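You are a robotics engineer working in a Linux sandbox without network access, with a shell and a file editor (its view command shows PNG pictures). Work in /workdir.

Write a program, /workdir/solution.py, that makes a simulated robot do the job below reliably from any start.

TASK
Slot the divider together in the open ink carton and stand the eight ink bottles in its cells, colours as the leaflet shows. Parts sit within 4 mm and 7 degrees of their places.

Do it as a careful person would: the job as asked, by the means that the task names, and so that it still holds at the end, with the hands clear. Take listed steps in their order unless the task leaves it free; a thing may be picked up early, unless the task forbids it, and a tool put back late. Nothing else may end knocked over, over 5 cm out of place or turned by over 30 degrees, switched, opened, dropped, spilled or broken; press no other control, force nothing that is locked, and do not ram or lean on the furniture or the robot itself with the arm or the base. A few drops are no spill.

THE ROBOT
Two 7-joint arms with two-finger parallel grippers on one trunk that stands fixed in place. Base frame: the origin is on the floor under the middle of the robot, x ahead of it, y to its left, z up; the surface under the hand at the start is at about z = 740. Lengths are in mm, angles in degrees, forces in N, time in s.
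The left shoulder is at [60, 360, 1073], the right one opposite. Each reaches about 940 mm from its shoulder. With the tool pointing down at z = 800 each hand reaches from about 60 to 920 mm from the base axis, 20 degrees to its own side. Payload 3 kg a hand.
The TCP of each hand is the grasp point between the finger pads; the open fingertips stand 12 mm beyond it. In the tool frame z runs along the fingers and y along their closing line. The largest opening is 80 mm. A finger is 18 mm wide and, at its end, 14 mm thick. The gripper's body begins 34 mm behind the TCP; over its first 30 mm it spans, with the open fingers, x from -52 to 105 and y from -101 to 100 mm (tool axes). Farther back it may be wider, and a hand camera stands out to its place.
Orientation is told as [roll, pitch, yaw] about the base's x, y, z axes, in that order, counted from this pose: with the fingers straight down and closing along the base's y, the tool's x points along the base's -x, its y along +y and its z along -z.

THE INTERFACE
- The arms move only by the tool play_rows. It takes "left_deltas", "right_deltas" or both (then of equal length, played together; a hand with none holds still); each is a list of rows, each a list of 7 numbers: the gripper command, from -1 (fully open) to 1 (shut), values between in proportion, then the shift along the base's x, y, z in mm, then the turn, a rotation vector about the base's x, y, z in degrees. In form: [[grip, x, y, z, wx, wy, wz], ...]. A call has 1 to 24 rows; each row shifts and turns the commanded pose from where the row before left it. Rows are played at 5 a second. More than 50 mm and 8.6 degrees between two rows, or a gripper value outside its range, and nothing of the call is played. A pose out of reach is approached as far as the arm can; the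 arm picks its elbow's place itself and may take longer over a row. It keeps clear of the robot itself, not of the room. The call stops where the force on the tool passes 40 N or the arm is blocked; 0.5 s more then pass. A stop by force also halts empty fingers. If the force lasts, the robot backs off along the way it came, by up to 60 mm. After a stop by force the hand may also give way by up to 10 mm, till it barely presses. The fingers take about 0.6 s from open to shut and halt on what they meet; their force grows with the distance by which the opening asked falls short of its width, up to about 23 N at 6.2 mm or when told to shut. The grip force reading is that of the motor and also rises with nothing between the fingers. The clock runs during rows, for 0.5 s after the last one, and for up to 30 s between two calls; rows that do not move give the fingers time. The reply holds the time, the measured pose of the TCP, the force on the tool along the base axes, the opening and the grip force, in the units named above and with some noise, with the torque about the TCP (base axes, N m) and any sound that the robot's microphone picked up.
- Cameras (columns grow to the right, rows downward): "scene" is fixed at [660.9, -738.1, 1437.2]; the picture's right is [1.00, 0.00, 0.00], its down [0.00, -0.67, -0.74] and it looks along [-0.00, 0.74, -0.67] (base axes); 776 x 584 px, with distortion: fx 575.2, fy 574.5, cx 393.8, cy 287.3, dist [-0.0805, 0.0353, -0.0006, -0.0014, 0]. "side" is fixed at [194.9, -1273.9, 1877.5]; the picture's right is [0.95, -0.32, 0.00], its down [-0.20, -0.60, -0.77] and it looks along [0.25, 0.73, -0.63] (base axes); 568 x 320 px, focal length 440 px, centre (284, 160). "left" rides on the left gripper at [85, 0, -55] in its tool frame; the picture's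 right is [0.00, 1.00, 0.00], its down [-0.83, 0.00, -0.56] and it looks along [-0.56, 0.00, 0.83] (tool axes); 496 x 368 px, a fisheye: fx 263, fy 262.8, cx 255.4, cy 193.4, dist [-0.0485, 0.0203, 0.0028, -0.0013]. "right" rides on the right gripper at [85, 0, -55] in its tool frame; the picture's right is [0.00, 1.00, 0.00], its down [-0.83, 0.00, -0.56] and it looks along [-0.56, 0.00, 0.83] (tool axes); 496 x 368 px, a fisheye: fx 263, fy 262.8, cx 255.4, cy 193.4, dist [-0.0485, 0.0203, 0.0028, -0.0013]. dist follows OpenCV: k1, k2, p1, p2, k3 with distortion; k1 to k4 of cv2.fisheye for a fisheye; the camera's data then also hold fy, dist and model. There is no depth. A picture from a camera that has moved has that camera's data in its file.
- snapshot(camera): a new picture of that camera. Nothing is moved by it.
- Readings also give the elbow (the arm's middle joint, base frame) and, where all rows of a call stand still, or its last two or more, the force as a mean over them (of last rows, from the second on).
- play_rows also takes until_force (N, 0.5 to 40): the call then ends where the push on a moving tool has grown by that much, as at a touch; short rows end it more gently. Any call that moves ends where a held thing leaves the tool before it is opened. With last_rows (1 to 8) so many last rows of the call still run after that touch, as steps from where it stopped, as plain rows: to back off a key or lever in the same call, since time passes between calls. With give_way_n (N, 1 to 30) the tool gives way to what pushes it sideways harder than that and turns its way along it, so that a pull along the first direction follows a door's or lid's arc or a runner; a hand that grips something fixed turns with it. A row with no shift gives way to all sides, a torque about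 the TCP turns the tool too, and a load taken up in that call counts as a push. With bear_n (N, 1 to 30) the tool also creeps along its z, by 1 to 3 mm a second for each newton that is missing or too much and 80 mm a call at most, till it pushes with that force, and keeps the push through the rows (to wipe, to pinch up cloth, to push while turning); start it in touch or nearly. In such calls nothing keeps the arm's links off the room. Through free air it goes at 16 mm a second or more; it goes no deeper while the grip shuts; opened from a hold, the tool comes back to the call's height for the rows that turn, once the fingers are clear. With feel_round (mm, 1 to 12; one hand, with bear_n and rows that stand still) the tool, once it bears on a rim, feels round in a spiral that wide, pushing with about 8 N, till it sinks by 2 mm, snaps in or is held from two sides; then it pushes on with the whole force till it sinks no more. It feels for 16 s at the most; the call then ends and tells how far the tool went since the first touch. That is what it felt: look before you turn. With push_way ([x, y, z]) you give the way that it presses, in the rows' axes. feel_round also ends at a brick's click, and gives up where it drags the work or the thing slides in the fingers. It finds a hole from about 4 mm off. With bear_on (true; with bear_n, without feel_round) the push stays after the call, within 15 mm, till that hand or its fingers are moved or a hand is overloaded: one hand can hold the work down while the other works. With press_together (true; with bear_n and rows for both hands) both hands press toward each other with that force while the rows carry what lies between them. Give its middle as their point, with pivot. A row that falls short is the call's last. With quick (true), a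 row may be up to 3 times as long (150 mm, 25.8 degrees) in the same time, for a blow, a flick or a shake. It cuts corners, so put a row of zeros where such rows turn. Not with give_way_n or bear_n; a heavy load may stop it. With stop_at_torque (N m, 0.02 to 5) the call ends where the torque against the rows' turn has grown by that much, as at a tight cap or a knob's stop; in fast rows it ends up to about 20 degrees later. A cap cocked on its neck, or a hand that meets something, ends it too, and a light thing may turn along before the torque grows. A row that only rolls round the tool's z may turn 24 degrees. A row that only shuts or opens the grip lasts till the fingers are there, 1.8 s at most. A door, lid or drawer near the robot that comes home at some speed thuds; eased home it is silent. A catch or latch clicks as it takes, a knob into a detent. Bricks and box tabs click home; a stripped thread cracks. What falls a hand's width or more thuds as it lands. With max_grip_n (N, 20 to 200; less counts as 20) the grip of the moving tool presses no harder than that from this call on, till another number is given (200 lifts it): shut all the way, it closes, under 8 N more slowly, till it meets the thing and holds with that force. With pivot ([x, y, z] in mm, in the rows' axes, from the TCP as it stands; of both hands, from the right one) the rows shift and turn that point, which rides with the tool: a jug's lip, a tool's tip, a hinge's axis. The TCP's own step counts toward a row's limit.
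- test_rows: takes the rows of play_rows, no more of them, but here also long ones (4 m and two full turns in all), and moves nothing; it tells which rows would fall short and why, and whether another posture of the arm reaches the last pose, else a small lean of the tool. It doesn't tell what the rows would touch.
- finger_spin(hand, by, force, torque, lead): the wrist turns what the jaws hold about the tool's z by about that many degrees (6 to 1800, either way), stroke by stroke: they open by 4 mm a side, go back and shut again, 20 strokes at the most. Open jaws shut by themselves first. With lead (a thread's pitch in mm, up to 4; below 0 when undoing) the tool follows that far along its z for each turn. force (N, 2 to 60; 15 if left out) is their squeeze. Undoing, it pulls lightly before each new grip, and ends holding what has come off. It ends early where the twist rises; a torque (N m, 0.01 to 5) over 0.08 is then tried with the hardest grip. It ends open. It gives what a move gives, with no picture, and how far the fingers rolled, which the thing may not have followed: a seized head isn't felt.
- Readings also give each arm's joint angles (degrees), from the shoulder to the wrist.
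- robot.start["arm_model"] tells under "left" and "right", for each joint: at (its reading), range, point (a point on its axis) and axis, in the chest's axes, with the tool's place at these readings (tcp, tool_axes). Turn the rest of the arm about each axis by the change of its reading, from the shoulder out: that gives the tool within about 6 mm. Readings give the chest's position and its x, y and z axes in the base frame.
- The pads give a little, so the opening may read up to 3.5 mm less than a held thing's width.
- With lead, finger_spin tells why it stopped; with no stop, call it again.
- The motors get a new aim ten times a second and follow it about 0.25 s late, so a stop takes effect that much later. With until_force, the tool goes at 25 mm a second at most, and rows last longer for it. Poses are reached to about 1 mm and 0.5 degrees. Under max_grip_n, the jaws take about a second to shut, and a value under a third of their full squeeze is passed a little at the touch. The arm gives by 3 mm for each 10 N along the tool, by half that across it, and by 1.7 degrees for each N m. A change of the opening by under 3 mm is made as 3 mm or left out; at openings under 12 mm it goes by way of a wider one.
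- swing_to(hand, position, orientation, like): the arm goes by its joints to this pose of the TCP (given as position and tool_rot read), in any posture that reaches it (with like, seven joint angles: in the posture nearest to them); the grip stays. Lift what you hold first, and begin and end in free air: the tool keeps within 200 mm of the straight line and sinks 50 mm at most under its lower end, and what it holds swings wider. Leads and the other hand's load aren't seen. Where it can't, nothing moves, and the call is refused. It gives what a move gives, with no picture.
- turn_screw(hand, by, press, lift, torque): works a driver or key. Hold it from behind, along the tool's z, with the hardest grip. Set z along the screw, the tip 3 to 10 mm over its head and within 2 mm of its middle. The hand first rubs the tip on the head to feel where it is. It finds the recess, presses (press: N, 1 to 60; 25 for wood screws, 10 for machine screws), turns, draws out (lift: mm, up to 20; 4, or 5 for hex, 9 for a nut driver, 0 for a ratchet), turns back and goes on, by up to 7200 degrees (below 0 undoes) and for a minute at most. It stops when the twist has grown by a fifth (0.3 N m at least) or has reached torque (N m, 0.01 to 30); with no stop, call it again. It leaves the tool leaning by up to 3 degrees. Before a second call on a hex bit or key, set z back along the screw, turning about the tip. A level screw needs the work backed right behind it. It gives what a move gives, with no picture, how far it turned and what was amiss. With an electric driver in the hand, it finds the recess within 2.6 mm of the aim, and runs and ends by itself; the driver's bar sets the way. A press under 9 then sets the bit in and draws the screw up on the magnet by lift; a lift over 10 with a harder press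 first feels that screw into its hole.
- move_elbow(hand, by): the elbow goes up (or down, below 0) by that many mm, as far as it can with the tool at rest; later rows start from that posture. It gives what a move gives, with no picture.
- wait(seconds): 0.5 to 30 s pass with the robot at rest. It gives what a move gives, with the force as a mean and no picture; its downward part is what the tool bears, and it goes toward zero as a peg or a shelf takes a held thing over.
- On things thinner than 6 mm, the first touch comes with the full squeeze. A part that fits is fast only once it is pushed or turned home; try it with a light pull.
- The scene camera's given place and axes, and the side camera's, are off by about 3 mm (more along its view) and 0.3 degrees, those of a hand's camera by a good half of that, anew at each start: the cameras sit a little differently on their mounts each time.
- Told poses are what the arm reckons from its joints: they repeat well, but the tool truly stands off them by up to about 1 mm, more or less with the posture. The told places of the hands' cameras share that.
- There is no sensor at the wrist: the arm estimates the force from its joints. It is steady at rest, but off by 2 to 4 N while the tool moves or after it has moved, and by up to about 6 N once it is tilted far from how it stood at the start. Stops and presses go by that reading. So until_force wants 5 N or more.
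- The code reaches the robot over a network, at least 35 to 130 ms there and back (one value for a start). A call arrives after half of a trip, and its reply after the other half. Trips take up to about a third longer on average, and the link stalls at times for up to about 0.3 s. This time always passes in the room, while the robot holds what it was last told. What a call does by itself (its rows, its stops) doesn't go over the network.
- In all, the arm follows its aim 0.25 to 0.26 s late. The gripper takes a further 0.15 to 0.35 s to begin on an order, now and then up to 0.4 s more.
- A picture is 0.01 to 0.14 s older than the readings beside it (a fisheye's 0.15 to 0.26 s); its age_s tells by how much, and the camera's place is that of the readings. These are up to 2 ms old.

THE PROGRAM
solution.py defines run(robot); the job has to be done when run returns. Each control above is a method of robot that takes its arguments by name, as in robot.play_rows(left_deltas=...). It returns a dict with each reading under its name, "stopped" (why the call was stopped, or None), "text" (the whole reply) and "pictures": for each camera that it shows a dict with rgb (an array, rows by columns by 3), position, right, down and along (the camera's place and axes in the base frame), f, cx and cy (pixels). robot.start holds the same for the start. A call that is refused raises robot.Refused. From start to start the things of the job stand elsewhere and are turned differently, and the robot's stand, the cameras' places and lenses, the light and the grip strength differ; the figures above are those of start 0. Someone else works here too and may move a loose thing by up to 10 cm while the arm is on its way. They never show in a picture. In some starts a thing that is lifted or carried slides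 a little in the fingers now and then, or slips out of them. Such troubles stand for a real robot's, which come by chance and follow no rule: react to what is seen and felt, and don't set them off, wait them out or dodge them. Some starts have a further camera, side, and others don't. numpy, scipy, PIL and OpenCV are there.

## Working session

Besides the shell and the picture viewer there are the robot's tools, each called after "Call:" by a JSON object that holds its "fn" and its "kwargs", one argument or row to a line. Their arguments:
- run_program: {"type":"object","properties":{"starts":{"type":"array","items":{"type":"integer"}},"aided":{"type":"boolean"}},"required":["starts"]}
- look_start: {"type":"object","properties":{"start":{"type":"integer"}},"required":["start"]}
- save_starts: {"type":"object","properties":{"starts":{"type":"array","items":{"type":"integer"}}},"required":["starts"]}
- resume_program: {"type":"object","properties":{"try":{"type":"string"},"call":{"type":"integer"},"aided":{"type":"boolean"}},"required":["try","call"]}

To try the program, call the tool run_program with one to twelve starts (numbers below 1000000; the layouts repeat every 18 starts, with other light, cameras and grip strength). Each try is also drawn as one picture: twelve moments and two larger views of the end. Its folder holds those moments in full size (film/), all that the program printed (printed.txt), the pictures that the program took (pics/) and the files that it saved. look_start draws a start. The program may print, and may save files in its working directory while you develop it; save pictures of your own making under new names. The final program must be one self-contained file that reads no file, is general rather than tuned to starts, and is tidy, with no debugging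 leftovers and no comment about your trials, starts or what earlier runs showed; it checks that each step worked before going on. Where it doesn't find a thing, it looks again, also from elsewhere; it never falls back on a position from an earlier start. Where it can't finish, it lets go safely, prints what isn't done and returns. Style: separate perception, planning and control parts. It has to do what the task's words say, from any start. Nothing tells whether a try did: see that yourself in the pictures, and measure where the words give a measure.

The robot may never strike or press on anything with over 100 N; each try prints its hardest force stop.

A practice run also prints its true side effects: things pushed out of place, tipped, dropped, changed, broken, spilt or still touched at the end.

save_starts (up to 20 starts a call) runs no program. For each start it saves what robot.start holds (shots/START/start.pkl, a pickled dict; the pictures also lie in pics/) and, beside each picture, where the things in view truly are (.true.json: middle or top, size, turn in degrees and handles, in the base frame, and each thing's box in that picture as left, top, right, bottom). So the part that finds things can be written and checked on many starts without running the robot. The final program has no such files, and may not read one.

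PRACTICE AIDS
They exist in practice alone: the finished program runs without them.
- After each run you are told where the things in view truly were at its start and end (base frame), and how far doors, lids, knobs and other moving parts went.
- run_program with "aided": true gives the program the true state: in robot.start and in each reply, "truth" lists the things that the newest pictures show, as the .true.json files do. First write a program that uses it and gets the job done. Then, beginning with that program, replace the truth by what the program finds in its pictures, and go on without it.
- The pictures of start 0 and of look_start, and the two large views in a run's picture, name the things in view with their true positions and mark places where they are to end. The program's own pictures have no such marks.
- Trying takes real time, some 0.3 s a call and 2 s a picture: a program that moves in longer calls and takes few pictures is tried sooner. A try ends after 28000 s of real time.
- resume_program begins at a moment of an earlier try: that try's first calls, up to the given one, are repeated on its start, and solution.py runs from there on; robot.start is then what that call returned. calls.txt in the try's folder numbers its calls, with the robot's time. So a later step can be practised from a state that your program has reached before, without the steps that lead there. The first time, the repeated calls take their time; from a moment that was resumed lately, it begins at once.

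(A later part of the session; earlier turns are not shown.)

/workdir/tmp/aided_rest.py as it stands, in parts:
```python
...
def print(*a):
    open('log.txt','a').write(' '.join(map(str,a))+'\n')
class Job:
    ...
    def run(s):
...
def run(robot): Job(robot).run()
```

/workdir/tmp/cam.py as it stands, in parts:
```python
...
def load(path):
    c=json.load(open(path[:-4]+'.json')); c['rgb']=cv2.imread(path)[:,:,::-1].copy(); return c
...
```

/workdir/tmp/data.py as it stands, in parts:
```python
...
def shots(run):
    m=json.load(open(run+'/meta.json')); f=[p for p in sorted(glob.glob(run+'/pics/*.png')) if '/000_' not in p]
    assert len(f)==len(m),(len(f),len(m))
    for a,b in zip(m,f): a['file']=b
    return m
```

View /workdir/tmp/a.png

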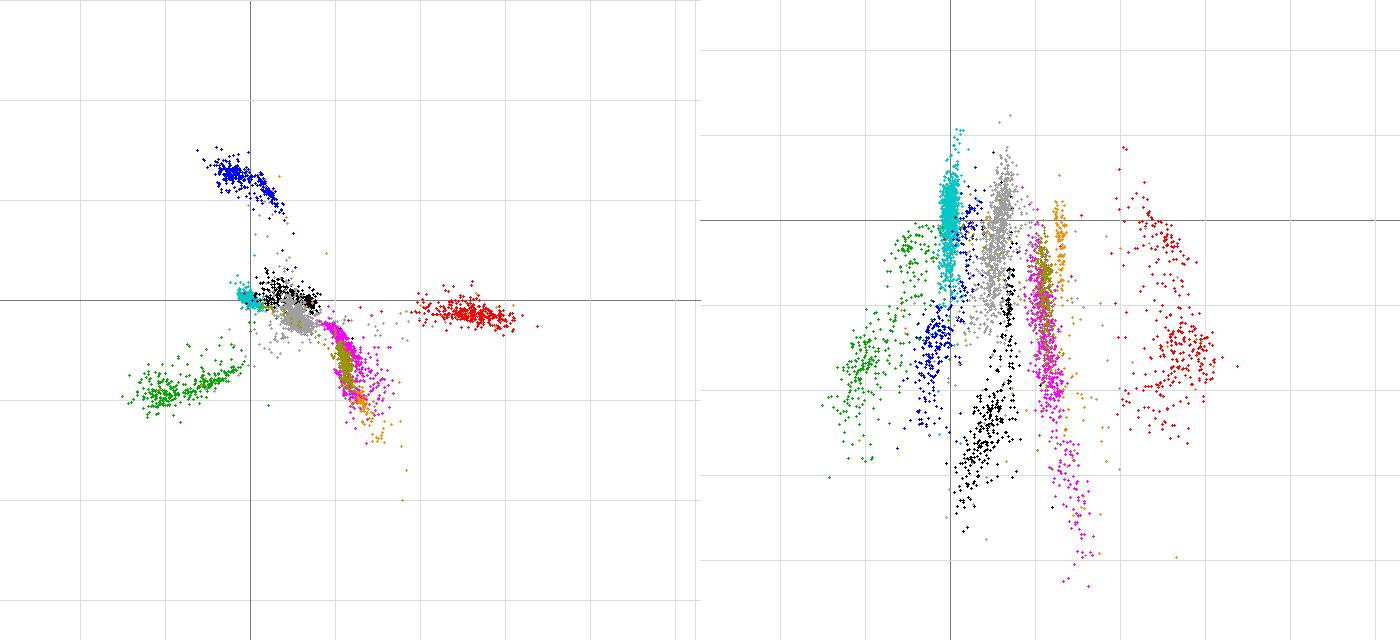

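```bash
cd /workdir; ls; ls src tmp runs; cat src/a_head.py
```

```text
pics
runs
shots
solution.py
src
start0
tmp
runs:
002_start0
003_start17
004_start17
005_start17
006_start2
007_start0
007_start1
007_start2
008_start0
008_start3
008_start4
008_start5
008_start6
008_start7
008_start8
008_start9
009_start0
009_start10
009_start11
009_start12
009_start13
009_start14
009_start15
009_start16
009_start17

src:
a_head.py

tmp:
a.png
aided_rest.py
base.py
cam.py
col.py
data.py
l.py
m0.jpg
m1.jpg
m2.jpg
mont.py
mt.py
import itertools
import math
from dataclasses import dataclass, replace

import cv2
import numpy as np
from scipy import ndimage
from scipy.spatial.transform import Rotation

TABLE = 740.0
CARTON = np.array([165.0, 85.0, 54.0])
WALL = 4.0
CELL = 40.0
STRIP_LONG, STRIP_SHORT, STRIP_HIGH, STRIP_THICK = 156.0, 76.0, 48.0, 3.0
RACK = np.array([110.0, 186.0, 22.0])
RACK_FLOOR, RACK_PITCH = 8.0, 50.0
BOTTLE_HIGH, BOTTLE_R, CAP_R = 86.0, 17.0, 12.0
LEAFLET_WIDE, LEAFLET_LONG, LEAFLET_DEEP, LEAFLET_LEAN = 420.0, 303.0, 193.0, 30.0
UP = np.array([0.0, 0.0, 1.0])


def unit(degrees):
    return np.array([math.cos(math.radians(degrees)), math.sin(math.radians(degrees)), 0.0])


def wrap(degrees, period=360.0):
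    return (degrees + period / 2) % period - period / 2


def turn_z(degrees):
    return np.column_stack([unit(degrees), unit(degrees + 90), UP])


@dataclass(frozen=True)
class Pose:
    position: np.ndarray
    yaw: float
    pitch: float = 0.0

    @property
    def axes(self):
        c, s = math.cos(math.radians(self.pitch)), math.sin(math.radians(self.pitch))
        return turn_z(self.yaw) @ np.array([[-c, 0, -s], [0, 1, 0], [s, 0, -c]])

    def shifted(self, by):
        return replace(self, position=self.position + by)

    def at_height(self, z):
        return self.shifted((z - self.position[2]) * UP)

    def drawn_back(self, by):
        return self.shifted(-by * self.axes[:, 2])

    def towards(self, other, share):
        return Pose(self.position + share * (other.position - self.position),
                    self.yaw + share * (other.yaw - self.yaw),
                    self.pitch + share * (other.pitch - self.pitch))
```

```bash
cd /workdir; cat tmp/aided_rest.py; cat tmp/cam.py tmp/data.py tmp/mt.py tmp/base.py
```

```text
SHOULDER = {'left': np.array([60., 360, 1073]), 'right': np.array([60., -360, 1073])}
SIDE = {'left': 1, 'right': -1}

def box_points(lo, hi, step):
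    g = np.stack(np.meshgrid(*[np.linspace(a, b, int(np.ceil((b - a) / step)) + 1) for a, b in zip(lo, hi)], indexing='ij'), -1).reshape(-1, 3)
    return g[(np.isclose(g, lo) | np.isclose(g, hi)).any(1)]
BODY = np.vstack([box_points((-21, -101, -60), (21, 101, -34), 11), box_points((-32, -104, -112), (32, 104, -60), 30),
                  box_points((-54, -20, -84), (-26, 20, -43), 11), box_points((72, -15, -84), (112, 15, -48), 10),
                  box_points((-70, -70, -260), (70, 70, -120), 47)])
def finger_points(w):
    f = np.vstack([box_points((-9, 0, -4), (9, 14, 12), 6), box_points((-10, 7, -18), (10, 21, -4), 7), box_points((-11, 12, -34), (11, 26, -18), 8)]) + (0, w / 2, 0)
    return np.vstack([f, f * (1, -1, 1)])
def box_distance(P, centre, yaw, size):
    q = np.abs((P - centre) @ turn_z(yaw)) - np.array(size) / 2
    return np.linalg.norm(np.maximum(q, 0), axis=-1) + np.minimum(q.max(-1), 0)
def bottle_distance(P, foot):
    q = P - foot; r = np.hypot(q[:, 0], q[:, 1])
    def cyl(R, h):
        a, b = r - R, q[:, 2] - h
        return np.hypot(np.maximum(a, 0), np.maximum(b, 0)) + np.minimum(np.maximum(a, b), 0)
    return np.minimum(cyl(17, 62), cyl(12, 86))
def leaflet_distance(P, c, yaw):
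    q = (P - (c[0], c[1], TABLE)) @ turn_z(yaw); y = q[:, 1] + 96.5
    d = np.stack([np.abs(q[:, 0]) - 210, np.maximum(-y * .866 + q[:, 2] * .5, -y), q[:, 2] - 266], 1)
    return np.minimum(np.linalg.norm(np.maximum(d, 0), axis=1) + np.minimum(d.max(1), 0), 193 - y)
def clearance(pose, w, obs):
    P = np.vstack([BODY, finger_points(w)]) @ pose.axes.T + pose.position
    return min(f(P).min() for f in obs)
def stretch(hand, pose):
    z = pose.axes[:, 2]; d = SHOULDER[hand] - (pose.position - 207 * z); ax = d @ z
    return math.hypot(np.linalg.norm(d - ax * z) - 88, ax)
def natural(hand, pose):
    d = pose.position - SHOULDER[hand]; az = math.degrees(math.atan2(d[1], d[0]))
    mid = az - 45 * SIDE[hand]
    return replace(pose, yaw=mid + wrap(pose.yaw - mid)), wrap(pose.yaw - mid), wrap(pose.yaw - az)
def pose_cost(hand, pose, w, obs, lift):
    pose, j7, rel = natural(hand, pose)
    s = [stretch(hand, p) for p in (pose, pose.shifted(lift * UP))]
    if max(s) > 714 or min(s) < 215 or abs(j7) > 160: return None
    c = min(clearance(p, w, obs) for p in (pose, pose.shifted(20 * UP), pose.drawn_back(45)))
    if c < 2: return None
    return (max(0, max(s) - 690) * .5 + max(0, 260 - min(s)) * .2 + max(0, abs(j7) - 130) * .3 + abs(rel) * .02 + max(0, 15 - c) ** 2 * .15), pose, c

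class Arm:
    def __init__(s, robot, hand):
        s.robot, s.hand, s.grip, s.yaw = robot, hand, -1.0, 0.0; s.read(robot.start)
    def read(s, r):
        s.reply = r; h = s.hand
        s.position = np.array(r[h + '_position'], float)
        s.axes = Rotation.from_euler('xyz', r[h + '_tool_rot'], degrees=True).as_matrix() @ np.diag([-1., 1, -1])
        s.yaw += wrap(r[h + '_tool_rot'][2] - s.yaw); s.opening = r[h + '_opening']
        s.pose = Pose(s.position, s.yaw, r[h + '_tool_rot'][1])
    def move(s, *way, step=40, hold=1, **kw):
        rows, yaws = [], []; at, p, R = s.pose, s.position, s.axes
        for goal in way:
            n = max(1, math.ceil(np.linalg.norm(goal.position - at.position) / step), math.ceil(math.hypot(goal.yaw - at.yaw, goal.pitch - at.pitch) / 7.5))
            for i in range(1, n + 1):
                q = at.towards(goal, i / n)
                rows.append([s.grip, *(q.position - p), *Rotation.from_matrix(q.axes @ R.T).as_rotvec(degrees=True)]); p, R = q.position, q.axes; yaws.append(q.yaw)
            at = goal
        rows += [[s.grip] + [0] * 6] * hold; yaws += [at.yaw] * hold
        for i in range(0, len(rows), 24):
            r = s.robot.play_rows(**{s.hand + '_deltas': [[float(v) for v in x] for x in rows[i:i + 24]]}, **kw)
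            s.yaw = yaws[i:i + 24][-1]; s.read(r)
            extra = [l for l in r['text'].split('\n') if not l.startswith(('time', 'left_', 'right_', 'chest', 'left joints', 'right joints', 'stopped'))]
            if extra: print('   TEXT', extra)
            if r['stopped']:
                if 'changed by as much' not in r['stopped']: print('   STOP', r['stopped'], s.position, r['time'])
                return r['stopped']
        if np.linalg.norm(s.position - at.position) > 3: print('   SHORT', s.position, at)
    def settle(s, goal, tol=.5):
        e = []
        for _ in range(4):
            e.append(round(float(np.linalg.norm((s.position - goal.position)[:2])), 1))
            if e[-1] < tol: break
            s.move(goal)
        return e
    def set_opening(s, w):
        s.grip = 1 - w / 40; s.read(s.robot.play_rows(**{s.hand + '_deltas': [[s.grip] + [0] * 6]}))

import json
def print(*a):
    open('log.txt','a').write(' '.join(map(str,a))+'\n')
class Job:
    def __init__(s, robot):
        s.robot = robot; s.arms = {h: Arm(robot, h) for h in SIDE}; s.meta = []; s.T = []; s.active = None
        s.update(robot.start['truth'])
    def update(s, truth):
        for t in truth:
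            same = [o for o in s.T if o['name'] == t['name']]
            n = 3 if 'short' in t['name'] else 2 if 'bottle' in t['name'] else 1
            seen = [u for u in truth if u['name'] == t['name']]
            free = [o for o in same if o['centre'] == t['centre']] or [o for o in same if not any(np.linalg.norm(np.subtract(o['centre'], u['centre'])) < 3 for u in seen if u is not t)]
            free.sort(key=lambda o: np.linalg.norm(np.subtract(s.where(o), t['centre'])))
            if free and (len(same) >= n or np.linalg.norm(np.subtract(free[0]['centre'], t['centre'])) < 5):
                o = free[0]
                if not o.get('held') and (np.linalg.norm(np.subtract(o['centre'], t['centre'])) > 2.5 or abs(o['tilt'] - t['tilt']) > 2): print('   MOVED', o['name'], o['centre'], o['yaw'], '->', t['centre'], t['yaw'], 'tilt', t['tilt'])
                o.update(t)
            else: s.T.append(dict(t))
    def where(s, o): return s.arms[s.active].position - 30 * UP if o.get('held') else o['centre']
    def look(s, hand, tag):
        r = s.robot.snapshot(camera=hand); s.update(r['truth']); a = s.arms.get(hand)
        s.meta.append(dict(tag=tag, cam=hand, truth=r['truth'], **(dict(p=a.position.tolist(), R=a.axes.tolist(), opening=a.opening) if a else {})))
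        json.dump(s.meta, open('meta.json', 'w'))
    def get(s, n): return [o for o in s.T if n in o['name']]
    def obstacles(s, but):
        obs = [lambda P, o=o: bottle_distance(P, np.array(o['centre']) - 43 * UP) for o in s.get('bottle') if o is not but]
        obs += [lambda P, o=o: leaflet_distance(P, o['centre'], o['yaw']) for o in s.get('leaflet')]
        if 'bottle' in but['name']: obs += [lambda P, o=o: box_distance(P, o['centre'], o['yaw'], o['size']) for o in s.get('carton') + s.get('strip') ]
        else:
            obs += [lambda P, o=o: box_distance(P[:len(BODY)], o['centre'], o['yaw'], o['size']) for o in s.get('carton') + s.get('strip') ]
        return obs
    def use(s, hand):
        other = 'left' if hand == 'right' else 'right'
        if s.active != hand:
            a = s.arms[other]; a.move(a.pose.at_height(max(a.position[2], 960)), Pose(np.array([400, 560. * SIDE[other], 1040]), 20. * SIDE[other]))
        s.active = hand; return s.arms[hand]
    def plan(s, o, picks, places, w0, w1):
        obs = s.obstacles(o); best = None
        for hand in SIDE:
            for pitch in (0, 10, -10, 20, -20, 28, -28, 35):
                for key in picks:
                    A = [c for p in picks[key] if (c := pose_cost(hand, replace(p, pitch=pitch), w0, obs, 100))]
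                    if not A: continue
                    B = [c for p in places[key] if (c := pose_cost(hand, replace(p, pitch=pitch), w1, obs, 100))]
                    if not B: continue
                    a, b = min(A, key=lambda c: c[0]), min(B, key=lambda c: c[0])
                    c = a[0] + b[0] + abs(pitch) * .7 + (hand != s.active) * 2 + key[0] + max(0, -SIDE[hand] * a[1].position[1]) * .03
                    if best is None or c < best[0]: best = (c, hand, a[1], b[1], a[2], b[2])
                if best and best[1] == hand and best[0] < abs(pitch) * .7 + 7: break
        return best
    def transfer(s, o, cell, name):
        C = s.get('carton')[0]; bottle = 'bottle' in o['name']; long = 'long' in o['name']
        def target(): return np.array([*C['centre'][:2], TABLE + 4]) + turn_z(C['yaw']) @ (cell[0], cell[1], 0)
        for attempt in range(3):
            c0 = np.array(o['centre'], float)
            if o['tilt'] > 10: print('tilted, giving up', o); return False
            if bottle:
                picks = {(0,): [Pose(c0 + 36 * UP, y) for y in range(0, 360, 15)]}
                places = {(0,): [Pose(target() + 79 * UP, C['yaw'] + y) for y in range(0, 360, 15)]}
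                w0, w1 = 46, 33
            else:
                ty = C['yaw'] + (0 if long else 90); picks, places = {}, {}
                for h, hc in ((-2, 0), (2, 2), (5, 5)) if long else ((2, 0),):
                    for off in (0, 20, -20):
                        k = (hc + abs(off) * .3, h, off)
                        picks[k] = [Pose(c0 + (24 + h) * UP + off * unit(y), y) for y in (o['yaw'], o['yaw'] + 180)]
                        places[k] = [Pose(target() + (48 + h if long else 62) * UP + off * unit(y), y) for y in (ty, ty + 180)]
                w0, w1 = 24, 12
            plan = s.plan(o, picks, places, w0, w1)
            if not plan: print('NO PLAN', name); return False
            cost, hand, pick, place, ca, cb = plan; t0 = target(); y0 = C['yaw']
            print(f'{name}: {hand} cost {cost:.0f} pick {pick.position.round()} y{pick.yaw:.0f} p{pick.pitch} c{ca:.0f} place {place.position.round()} y{place.yaw:.0f} c{cb:.0f}')
            a = s.use(hand); a.grip = 1 - w0 / 40
            hover = pick.drawn_back(50); top = max(900, hover.position[2])
            a.move(a.pose.at_height(max(a.position[2], top)), hover.at_height(top), hover); s.look(hand, 'hover ' + o['name'])
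            if np.linalg.norm(o['centre'] - c0) > 3: continue
            a.move(pick, step=15); e = a.settle(pick, .8); s.look(hand, 'open ' + o['name'])
            if np.linalg.norm(o['centre'] - c0) > 3: a.move(hover); continue
            a.set_opening(0); s.look(hand, 'shut ' + o['name']); o['held'] = True
            def rel(): return (a.axes.T @ (o['centre'] - a.position)).round(1), o['tilt'], a.opening
            r0 = rel(); top = 922 if bottle else 900
            lost = a.move(pick.at_height(top), step=20) or a.move(place.at_height(top))
            s.look(hand, 'carry ' + o['name'] + (' lost' if lost else '')); r1 = rel()
            if lost or a.opening < 1:
                s.robot.wait(seconds=2); s.look(hand, 'lost'); s.look('scene', 'lost'); print('   LOST', o); o['held'] = False
                if o['tilt'] > 10: a.move(a.pose.at_height(1000)); s.look(hand, 'lost'); return False
                continue
            if np.linalg.norm(r1[0] - r0[0]) > 1.6 or r1[1] > 1: print('   SLID', r0, r1)
            def aim():
                y = place.yaw + wrap(C['yaw'] - y0); q = replace(place, yaw=y); d = q.axes @ r1[0]
                return replace(q, position=np.array([*(target() - d)[:2], place.position[2]]))
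            mid = aim().at_height(TABLE + 54 + 8 + (79 if bottle else place.position[2] - 744 if long else 50))
            a.move(aim().at_height(top), mid, step=20); s.look(hand, 'above ' + o['name']); r2 = rel()
            if np.linalg.norm(r1[0] - r2[0]) > 1.6 or r2[1] > 1: print('   SLID2', r1, r2); r1 = r2
            e2 = a.settle(aim().at_height(mid.position[2])); place = aim()
            st = a.move(place.shifted((5 if bottle or long else 0) * UP), step=4, until_force=9, hold=0)
            if not st and (bottle or long): st = a.move(place.shifted(-4 * UP), step=1.5, until_force=6, hold=0)
            print('   settle', e, e2, 'end dz', round(a.position[2] - place.position[2], 1), 'stopped', bool(st), 'lat', (a.position - place.position)[:2].round(1))
            s.look(hand, 'down ' + o['name'])
            a.set_opening(w1); a.move(a.pose.at_height(890 if bottle else 850), step=15); s.look(hand, 'after ' + o['name']); o['held'] = False
            print('   result', (turn_z(C['yaw']).T @ (o['centre'] - target())).round(1), o['tilt'])
            return True
    def run(s):
        for h, a in s.arms.items(): a.move(Pose(np.array([480, 230. * SIDE[h], 1080]), 0., 10.))
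        for h in SIDE: s.look(h, 'survey')
        s.look('scene', 'survey')
        for h, a in s.arms.items(): a.move(Pose(np.array([620, 420. * SIDE[h], 1080]), -60. * SIDE[h], 10.)); s.look(h, 'survey')
        for y in (-100, 100, -200):
            if not s.get('leaflet'): a = s.use('right'); a.move(Pose(np.array([600., y, 1030]), 0., -25.)); s.look('right', 'survey')
        if not s.get('leaflet'): s.T.append(dict(name='ink pack leaflet', centre=[1005., -5, 873], yaw=-87., tilt=0))
        L = s.get('leaflet')[0]; P = np.array([*L['centre'][:2], TABLE]) + turn_z(L['yaw']) @ (150, -96.5 + 35, 60)
        a = s.use('right'); q = Pose(P, L['yaw'] + 90, -15.); q = q.shifted(-unit(q.yaw) * 75 + UP * 110); a.move(q.at_height(1000), q); s.look('right', 'leaflet'); a.move(q.shifted((-80, 0, 60)))
        s.transfer(s.get('long')[0], (0, 0), 'long')
        for k, o in zip((0, 40, -40), s.get('short')): s.transfer(o, (k, 0), f'short{k}')
        done = []
        for y, row in ((20, 'green red blue black'), (-20, 'blue black green red')):
            for x, c in zip((-60, -20, 20, 60), row.split()):
                o = [o for o in s.get(c) if not any(o is d for d in done)][0]; done.append(o); s.transfer(o, (x, y), c)
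        s.use('left' if s.active == 'right' else 'right')
def run(robot): Job(robot).run()
import numpy as np, cv2, json
def load(path):
    c=json.load(open(path[:-4]+'.json')); c['rgb']=cv2.imread(path)[:,:,::-1].copy(); return c
def project(c,P):
    P=np.asarray(P,float); R=np.array([c['right'],c['down'],c['along']]); q=(P-np.array(c['position']))@R.T
    fy=c.get('fy',c['f']); m=c.get('model')
    if m=='fisheye':
        r=np.hypot(q[...,0],q[...,1])+1e-9; th=np.arctan2(r,q[...,2]); k=c['dist']
        td=th*(1+k[0]*th**2+k[1]*th**4+k[2]*th**6+k[3]*th**8); x=q[...,0]/r*td; y=q[...,1]/r*td
    else:
        x=q[...,0]/q[...,2]; y=q[...,1]/q[...,2]
        if m:
            k1,k2,p1,p2,k3=c['dist']; r2=x*x+y*y; s=1+k1*r2+k2*r2**2+k3*r2**3
            x,y=x*s+2*p1*x*y+p2*(r2+2*x*x), y*s+p1*(r2+2*y*y)+2*p2*x*y
    return np.stack([c['f']*x+c['cx'],fy*y+c['cy']],-1)
def ortho(c,o,u,v,nu,nv):
    U,V=np.meshgrid(np.arange(nu),np.arange(nv)); P=np.array(o)+U[...,None]*np.array(u)+V[...,None]*np.array(v)
    p=project(c,P).astype(np.float32); return cv2.remap(c['rgb'],p[...,0],p[...,1],cv2.INTER_CUBIC)
import json,glob,sys
sys.path.insert(0,'/workdir/tmp')
from cam import load
def shots(run):
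    m=json.load(open(run+'/meta.json')); f=[p for p in sorted(glob.glob(run+'/pics/*.png')) if '/000_' not in p]
    assert len(f)==len(m),(len(f),len(m))
    for a,b in zip(m,f): a['file']=b
    return m
import cv2, numpy as np, sys
# usage: mt.py out cols scale files...
out,cols,sc=sys.argv[1],int(sys.argv[2]),float(sys.argv[3])
ims=[cv2.imread(f) for f in sys.argv[4:]]
h,w=ims[0].shape[:2]
ims=[cv2.resize(im,(int(w*sc),int(h*sc)),interpolation=cv2.INTER_CUBIC if sc>1 else cv2.INTER_AREA) for im in ims]
for im,f in zip(ims,sys.argv[4:]): cv2.putText(im,f.split('/')[-1][:-4],(4,14),0,0.45,(0,255,255),1)
while len(ims)%cols: ims.append(ims[0]*0)
cv2.imwrite(out,np.vstack([np.hstack(ims[i:i+cols]) for i in range(0,len(ims),cols)]))
import numpy as np, json
from scipy.spatial.transform import Rotation as Rot
R0=np.diag([-1.,1,-1])
def rot(rpy): return Rot.from_euler('xyz',rpy,degrees=True)
class A:
    def __init__(s,robot):
        s.r=robot; s.last=robot.start; s.g={'left':-1,'right':-1}
        s.cmd={h:(np.array(s.last[h+'_position']),rot(s.last[h+'_tool_rot'])) for h in s.g}
    def show(s,h,tag=''):
        l=s.last; print(tag,h,l[h+'_position'],l[h+'_tool_rot'],'F',l[h+'_wrist_force'],'o',l[h+'_opening'],l[h+'_grasp_force'],l['stopped'],l['time'])
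    def go(s,h,p,rpy,g=None,step=45,hold=1,**kw):
        p0,r0=s.cmd[h]
        d=np.array(p)-p0; w=(rot(rpy)*r0.inv()).as_rotvec(degrees=True)
        n=int(max(1,np.ceil(np.linalg.norm(d)/step),np.ceil(np.linalg.norm(w)/8)))
        if g is not None: s.g[h]=g
        rows=[[s.g[h],*(d/n),*(w/n)]]*n+[[s.g[h],0,0,0,0,0,0]]*hold
        s.cmd[h]=(np.array(p,float),rot(rpy))
        for i in range(0,len(rows),24):
            s.last=s.r.play_rows(**{h+'_deltas':[list(map(float,x)) for x in rows[i:i+24]]},**kw)
            if s.last['stopped']:
                s.cmd[h]=(np.array(s.last[h+'_position']),rot(s.last[h+'_tool_rot'])); print(s.last['text']); break
        s.show(h,f'{np.round(p,1).tolist()} {np.round(rpy,1).tolist()} ->')
    def grip(s,h,g,**kw):
        s.g[h]=g; s.last=s.r.play_rows(**{h+'_deltas':[[g,0,0,0,0,0,0]]},**kw); s.show(h,f'grip {g}')
    def snap(s,c):
        r=s.r.snapshot(camera=c); return r
def op(w): return 1-w/40
```

View /workdir/start0/pics/000_scene.png

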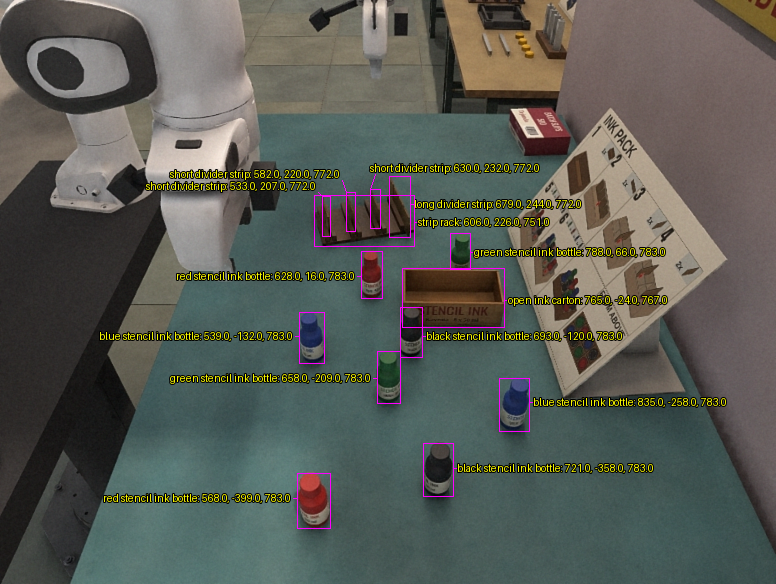

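```bash
cd /workdir; ls runs/009_start10 runs/009_start10/pics | head -40; python3 - <<'E'
import sys; sys.path.insert(0,'tmp')
from data import shots
m=shots('runs/009_start11')
print([ (i,x['tag'],x['cam']) for i,x in enumerate(m)][:30])
print(m[2]['truth'])
import json
print(json.load(open(m[0]['file'][:-4]+'.json')))
fs=[m[i]['file'] for i in (0,1,3,4,5,6)]
import subprocess
subprocess.run(['python3','tmp/mt.py','tmp/m0.jpg','3','1']+fs)
E
```

```text
runs/009_start10:
calls.txt
film
film.png
log.txt
meta.json
pics
printed.txt
solution.py

runs/009_start10/pics:
000_left.json
000_left.png
000_right.json
000_right.png
000_scene.json
000_scene.png
000_side.json
000_side.png
003_left.json
003_left.png
004_right.json
004_right.png
005_scene.json
005_scene.png
007_left.json
007_left.png
010_right.json
010_right.png
014_right.json
014_right.png
019_left.json
019_left.png
022_left.json
022_left.png
024_left.json
024_left.png
028_left.json
028_left.png
030_left.json
[(0, 'survey', 'left'), (1, 'survey', 'right'), (2, 'survey', 'scene'), (3, 'survey', 'left'), (4, 'survey', 'right'), (5, 'survey', 'right'), (6, 'survey', 'right'), (7, 'survey', 'right'), (8, 'leaflet', 'right'), (9, 'hover long divider strip', 'left'), (10, 'open long divider strip', 'left'), (11, 'shut long divider strip', 'left'), (12, 'carry long divider strip', 'left'), (13, 'above long divider strip', 'left'), (14, 'down long divider strip', 'left'), (15, 'after long divider strip', 'left'), (16, 'hover short divider strip', 'left'), (17, 'open short divider strip', 'left'), (18, 'shut short divider strip', 'left'), (19, 'carry short divider strip', 'left'), (20, 'above short divider strip', 'left'), (21, 'down short divider strip', 'left'), (22, 'after short divider strip', 'left'), (23, 'hover short divider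 strip', 'left'), (24, 'open short divider strip', 'left'), (25, 'shut short divider strip', 'left'), (26, 'carry short divider strip', 'left'), (27, 'above short divider strip', 'left'), (28, 'down short divider strip', 'left'), (29, 'after short divider strip', 'left')]
[{'name': 'open ink carton', 'centre': [696.0, 29.0, 767.0], 'size': [165.0, 85.0, 54.0], 'yaw': 92.0, 'tilt': 0, 'foot_top_z': [740.0, 794.0]}, {'name': 'long divider strip', 'centre': [822.0, 247.0, 772.0], 'size': [156.0, 3.0, 48.0], 'yaw': -83.0, 'tilt': 0, 'foot_top_z': [748.0, 796.0]}, {'name': 'short divider strip', 'centre': [673.0, 228.0, 772.0], 'size': [76.0, 3.0, 48.0], 'yaw': -83.0, 'tilt': 0, 'foot_top_z': [748.0, 796.0]}, {'name': 'short divider strip', 'centre': [723.0, 234.0, 772.0], 'size': [76.0, 3.0, 48.0], 'yaw': -83.0, 'tilt': 0, 'foot_top_z': [748.0, 796.0]}, {'name': 'short divider strip', 'centre': [773.0, 240.0, 772.0], 'size': [76.0, 3.0, 48.0], 'yaw': -83.0, 'tilt': 0, 'foot_top_z': [748.0, 796.0]}, {'name': 'black stencil ink bottle', 'centre': [800.0, -246.0, 783.0], 'size': [34.0, 34.0, 86.0], 'yaw': 38.0, 'tilt': 0, 'foot_top_z': [740.0, 826.0]}, {'name': 'black stencil ink bottle', 'centre': [807.0, -61.0, 783.0], 'size': [34.0, 34.0, 86.0], 'yaw': 53.0, 'tilt': 0, 'foot_top_z': [740.0, 826.0]}, {'name': 'blue stencil ink bottle', 'centre': [675.0, -329.0, 783.0], 'size': [34.0, 34.0, 86.0], 'yaw': -160.0, 'tilt': 0, 'foot_top_z': [740.0, 826.0]}, {'name': 'blue stencil ink bottle', 'centre': [846.0, 0.0, 783.0], 'size': [34.0, 34.0, 86.0], 'yaw': 110.0, 'tilt': 0, 'foot_top_z': [740.0, 826.0]}, {'name': 'red stencil ink bottle', 'centre': [796.0, -162.0, 783.0], 'size': [34.0, 34.0, 86.0], 'yaw': -74.0, 'tilt': 0, 'foot_top_z': [740.0, 826.0]}, {'name': 'red stencil ink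 bottle', 'centre': [765.0, -386.0, 783.0], 'size': [34.0, 34.0, 86.0], 'yaw': -148.0, 'tilt': 0, 'foot_top_z': [740.0, 826.0]}, {'name': 'green stencil ink bottle', 'centre': [883.0, -437.0, 783.0], 'size': [34.0, 34.0, 86.0], 'yaw': -79.0, 'tilt': 0, 'foot_top_z': [740.0, 826.0]}, {'name': 'green stencil ink bottle', 'centre': [621.0, -446.0, 783.0], 'size': [34.0, 34.0, 86.0], 'yaw': 20.0, 'tilt': 0, 'foot_top_z': [740.0, 826.0]}, {'name': 'strip rack', 'centre': [748.0, 237.0, 751.0], 'size': [110.0, 186.0, 22.0], 'yaw': -83.0, 'tilt': 0, 'foot_top_z': [740.0, 762.0]}]
{'position': [406.6, 230.7, 1148.7], 'right': [0.0045, 1.0, -0.0011], 'down': [0.9116, -0.0037, 0.4109], 'along': [0.4109, -0.0028, -0.9116], 'f': 263.0, 'cx': 255.4, 'cy': 193.4, 'fy': 262.8, 'dist': [-0.0485, 0.0203, 0.0028, -0.0013], 'model': 'fisheye', 'age_s': 0.21}
```

View /workdir/tmp/m0.jpg

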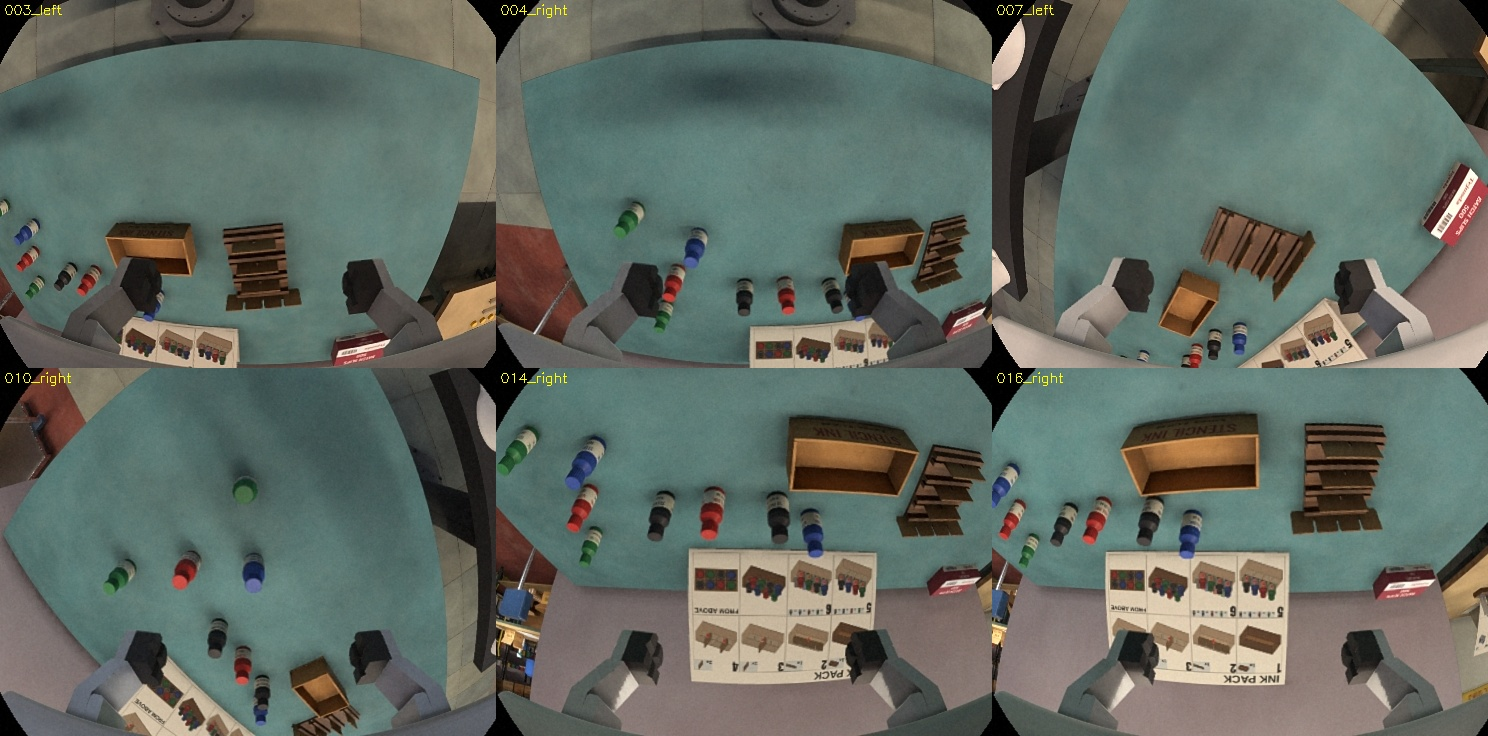

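```bash
cd /workdir; python3 - <<'E'
import sys; sys.path.insert(0,'tmp')
from data import shots
import subprocess
m=shots('runs/009_start11')
fs=[m[i]['file'] for i in (9,12,13,15,16,19,20,22,36)]
print([m[i]['tag'] for i in (9,12,13,15,16,19,20,22,36)])
subprocess.run(['python3','tmp/mt.py','tmp/m0.jpg','3','1.2']+fs)
E
```

```text
['hover long divider strip', 'carry long divider strip', 'above long divider strip', 'after long divider strip', 'hover short divider strip', 'carry short divider strip', 'above short divider strip', 'after short divider strip', 'after short divider strip']
```

View /workdir/tmp/m0.jpg

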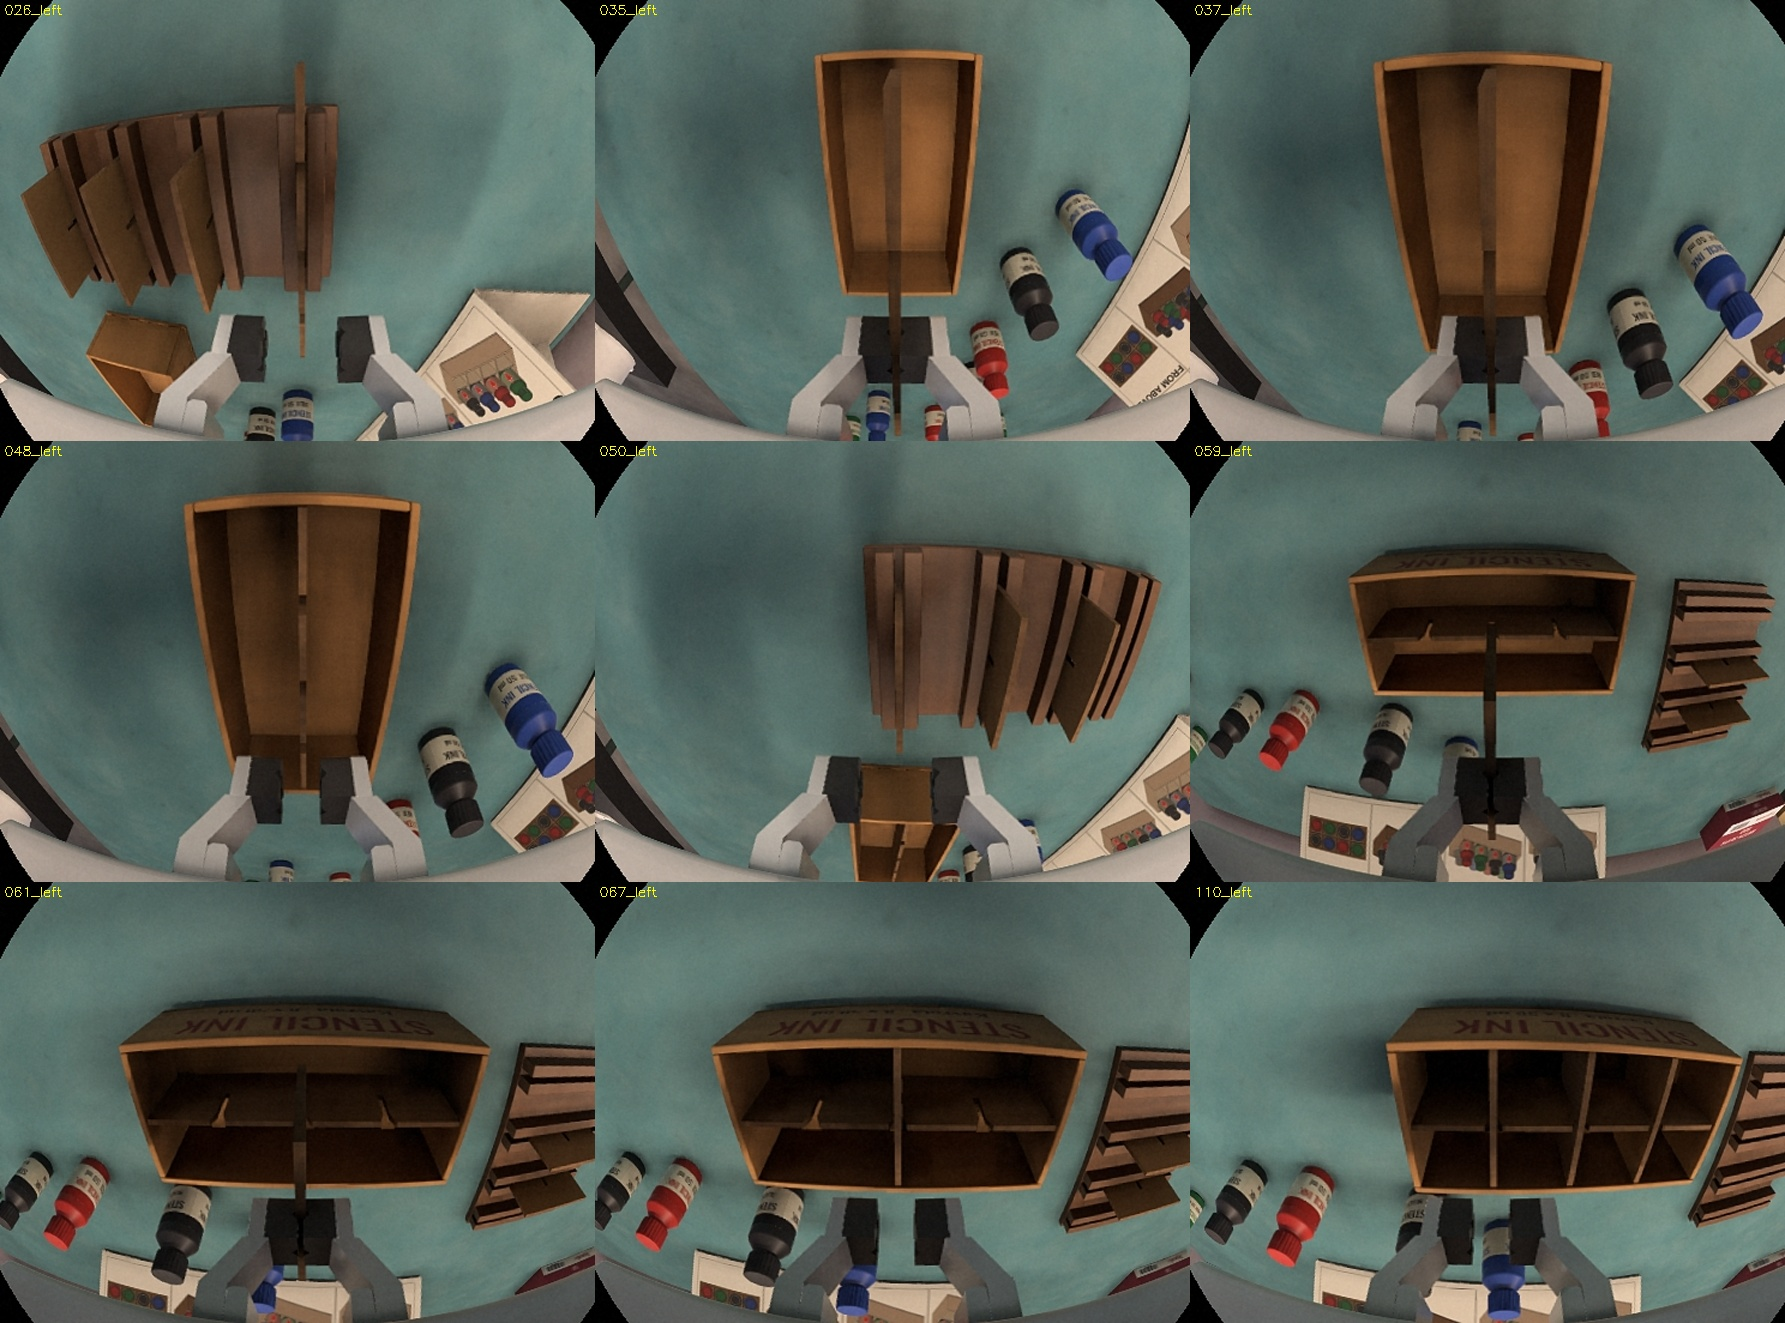

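```bash
cd /workdir; python3 - <<'E'
import sys; sys.path.insert(0,'tmp')
from data import shots
import subprocess
m=shots('runs/009_start11')
idx=(37,40,41,72,75,76,89,90,92)
fs=[m[i]['file'] for i in idx]
print([m[i]['tag'] for i in idx])
subprocess.run(['python3','tmp/mt.py','tmp/m0.jpg','3','1.0']+fs)
E
```

```text
['hover green stencil ink bottle', 'carry green stencil ink bottle', 'above green stencil ink bottle', 'hover black stencil ink bottle', 'carry black stencil ink bottle', 'above black stencil ink bottle', 'carry red stencil ink bottle', 'above red stencil ink bottle', 'after red stencil ink bottle']
```

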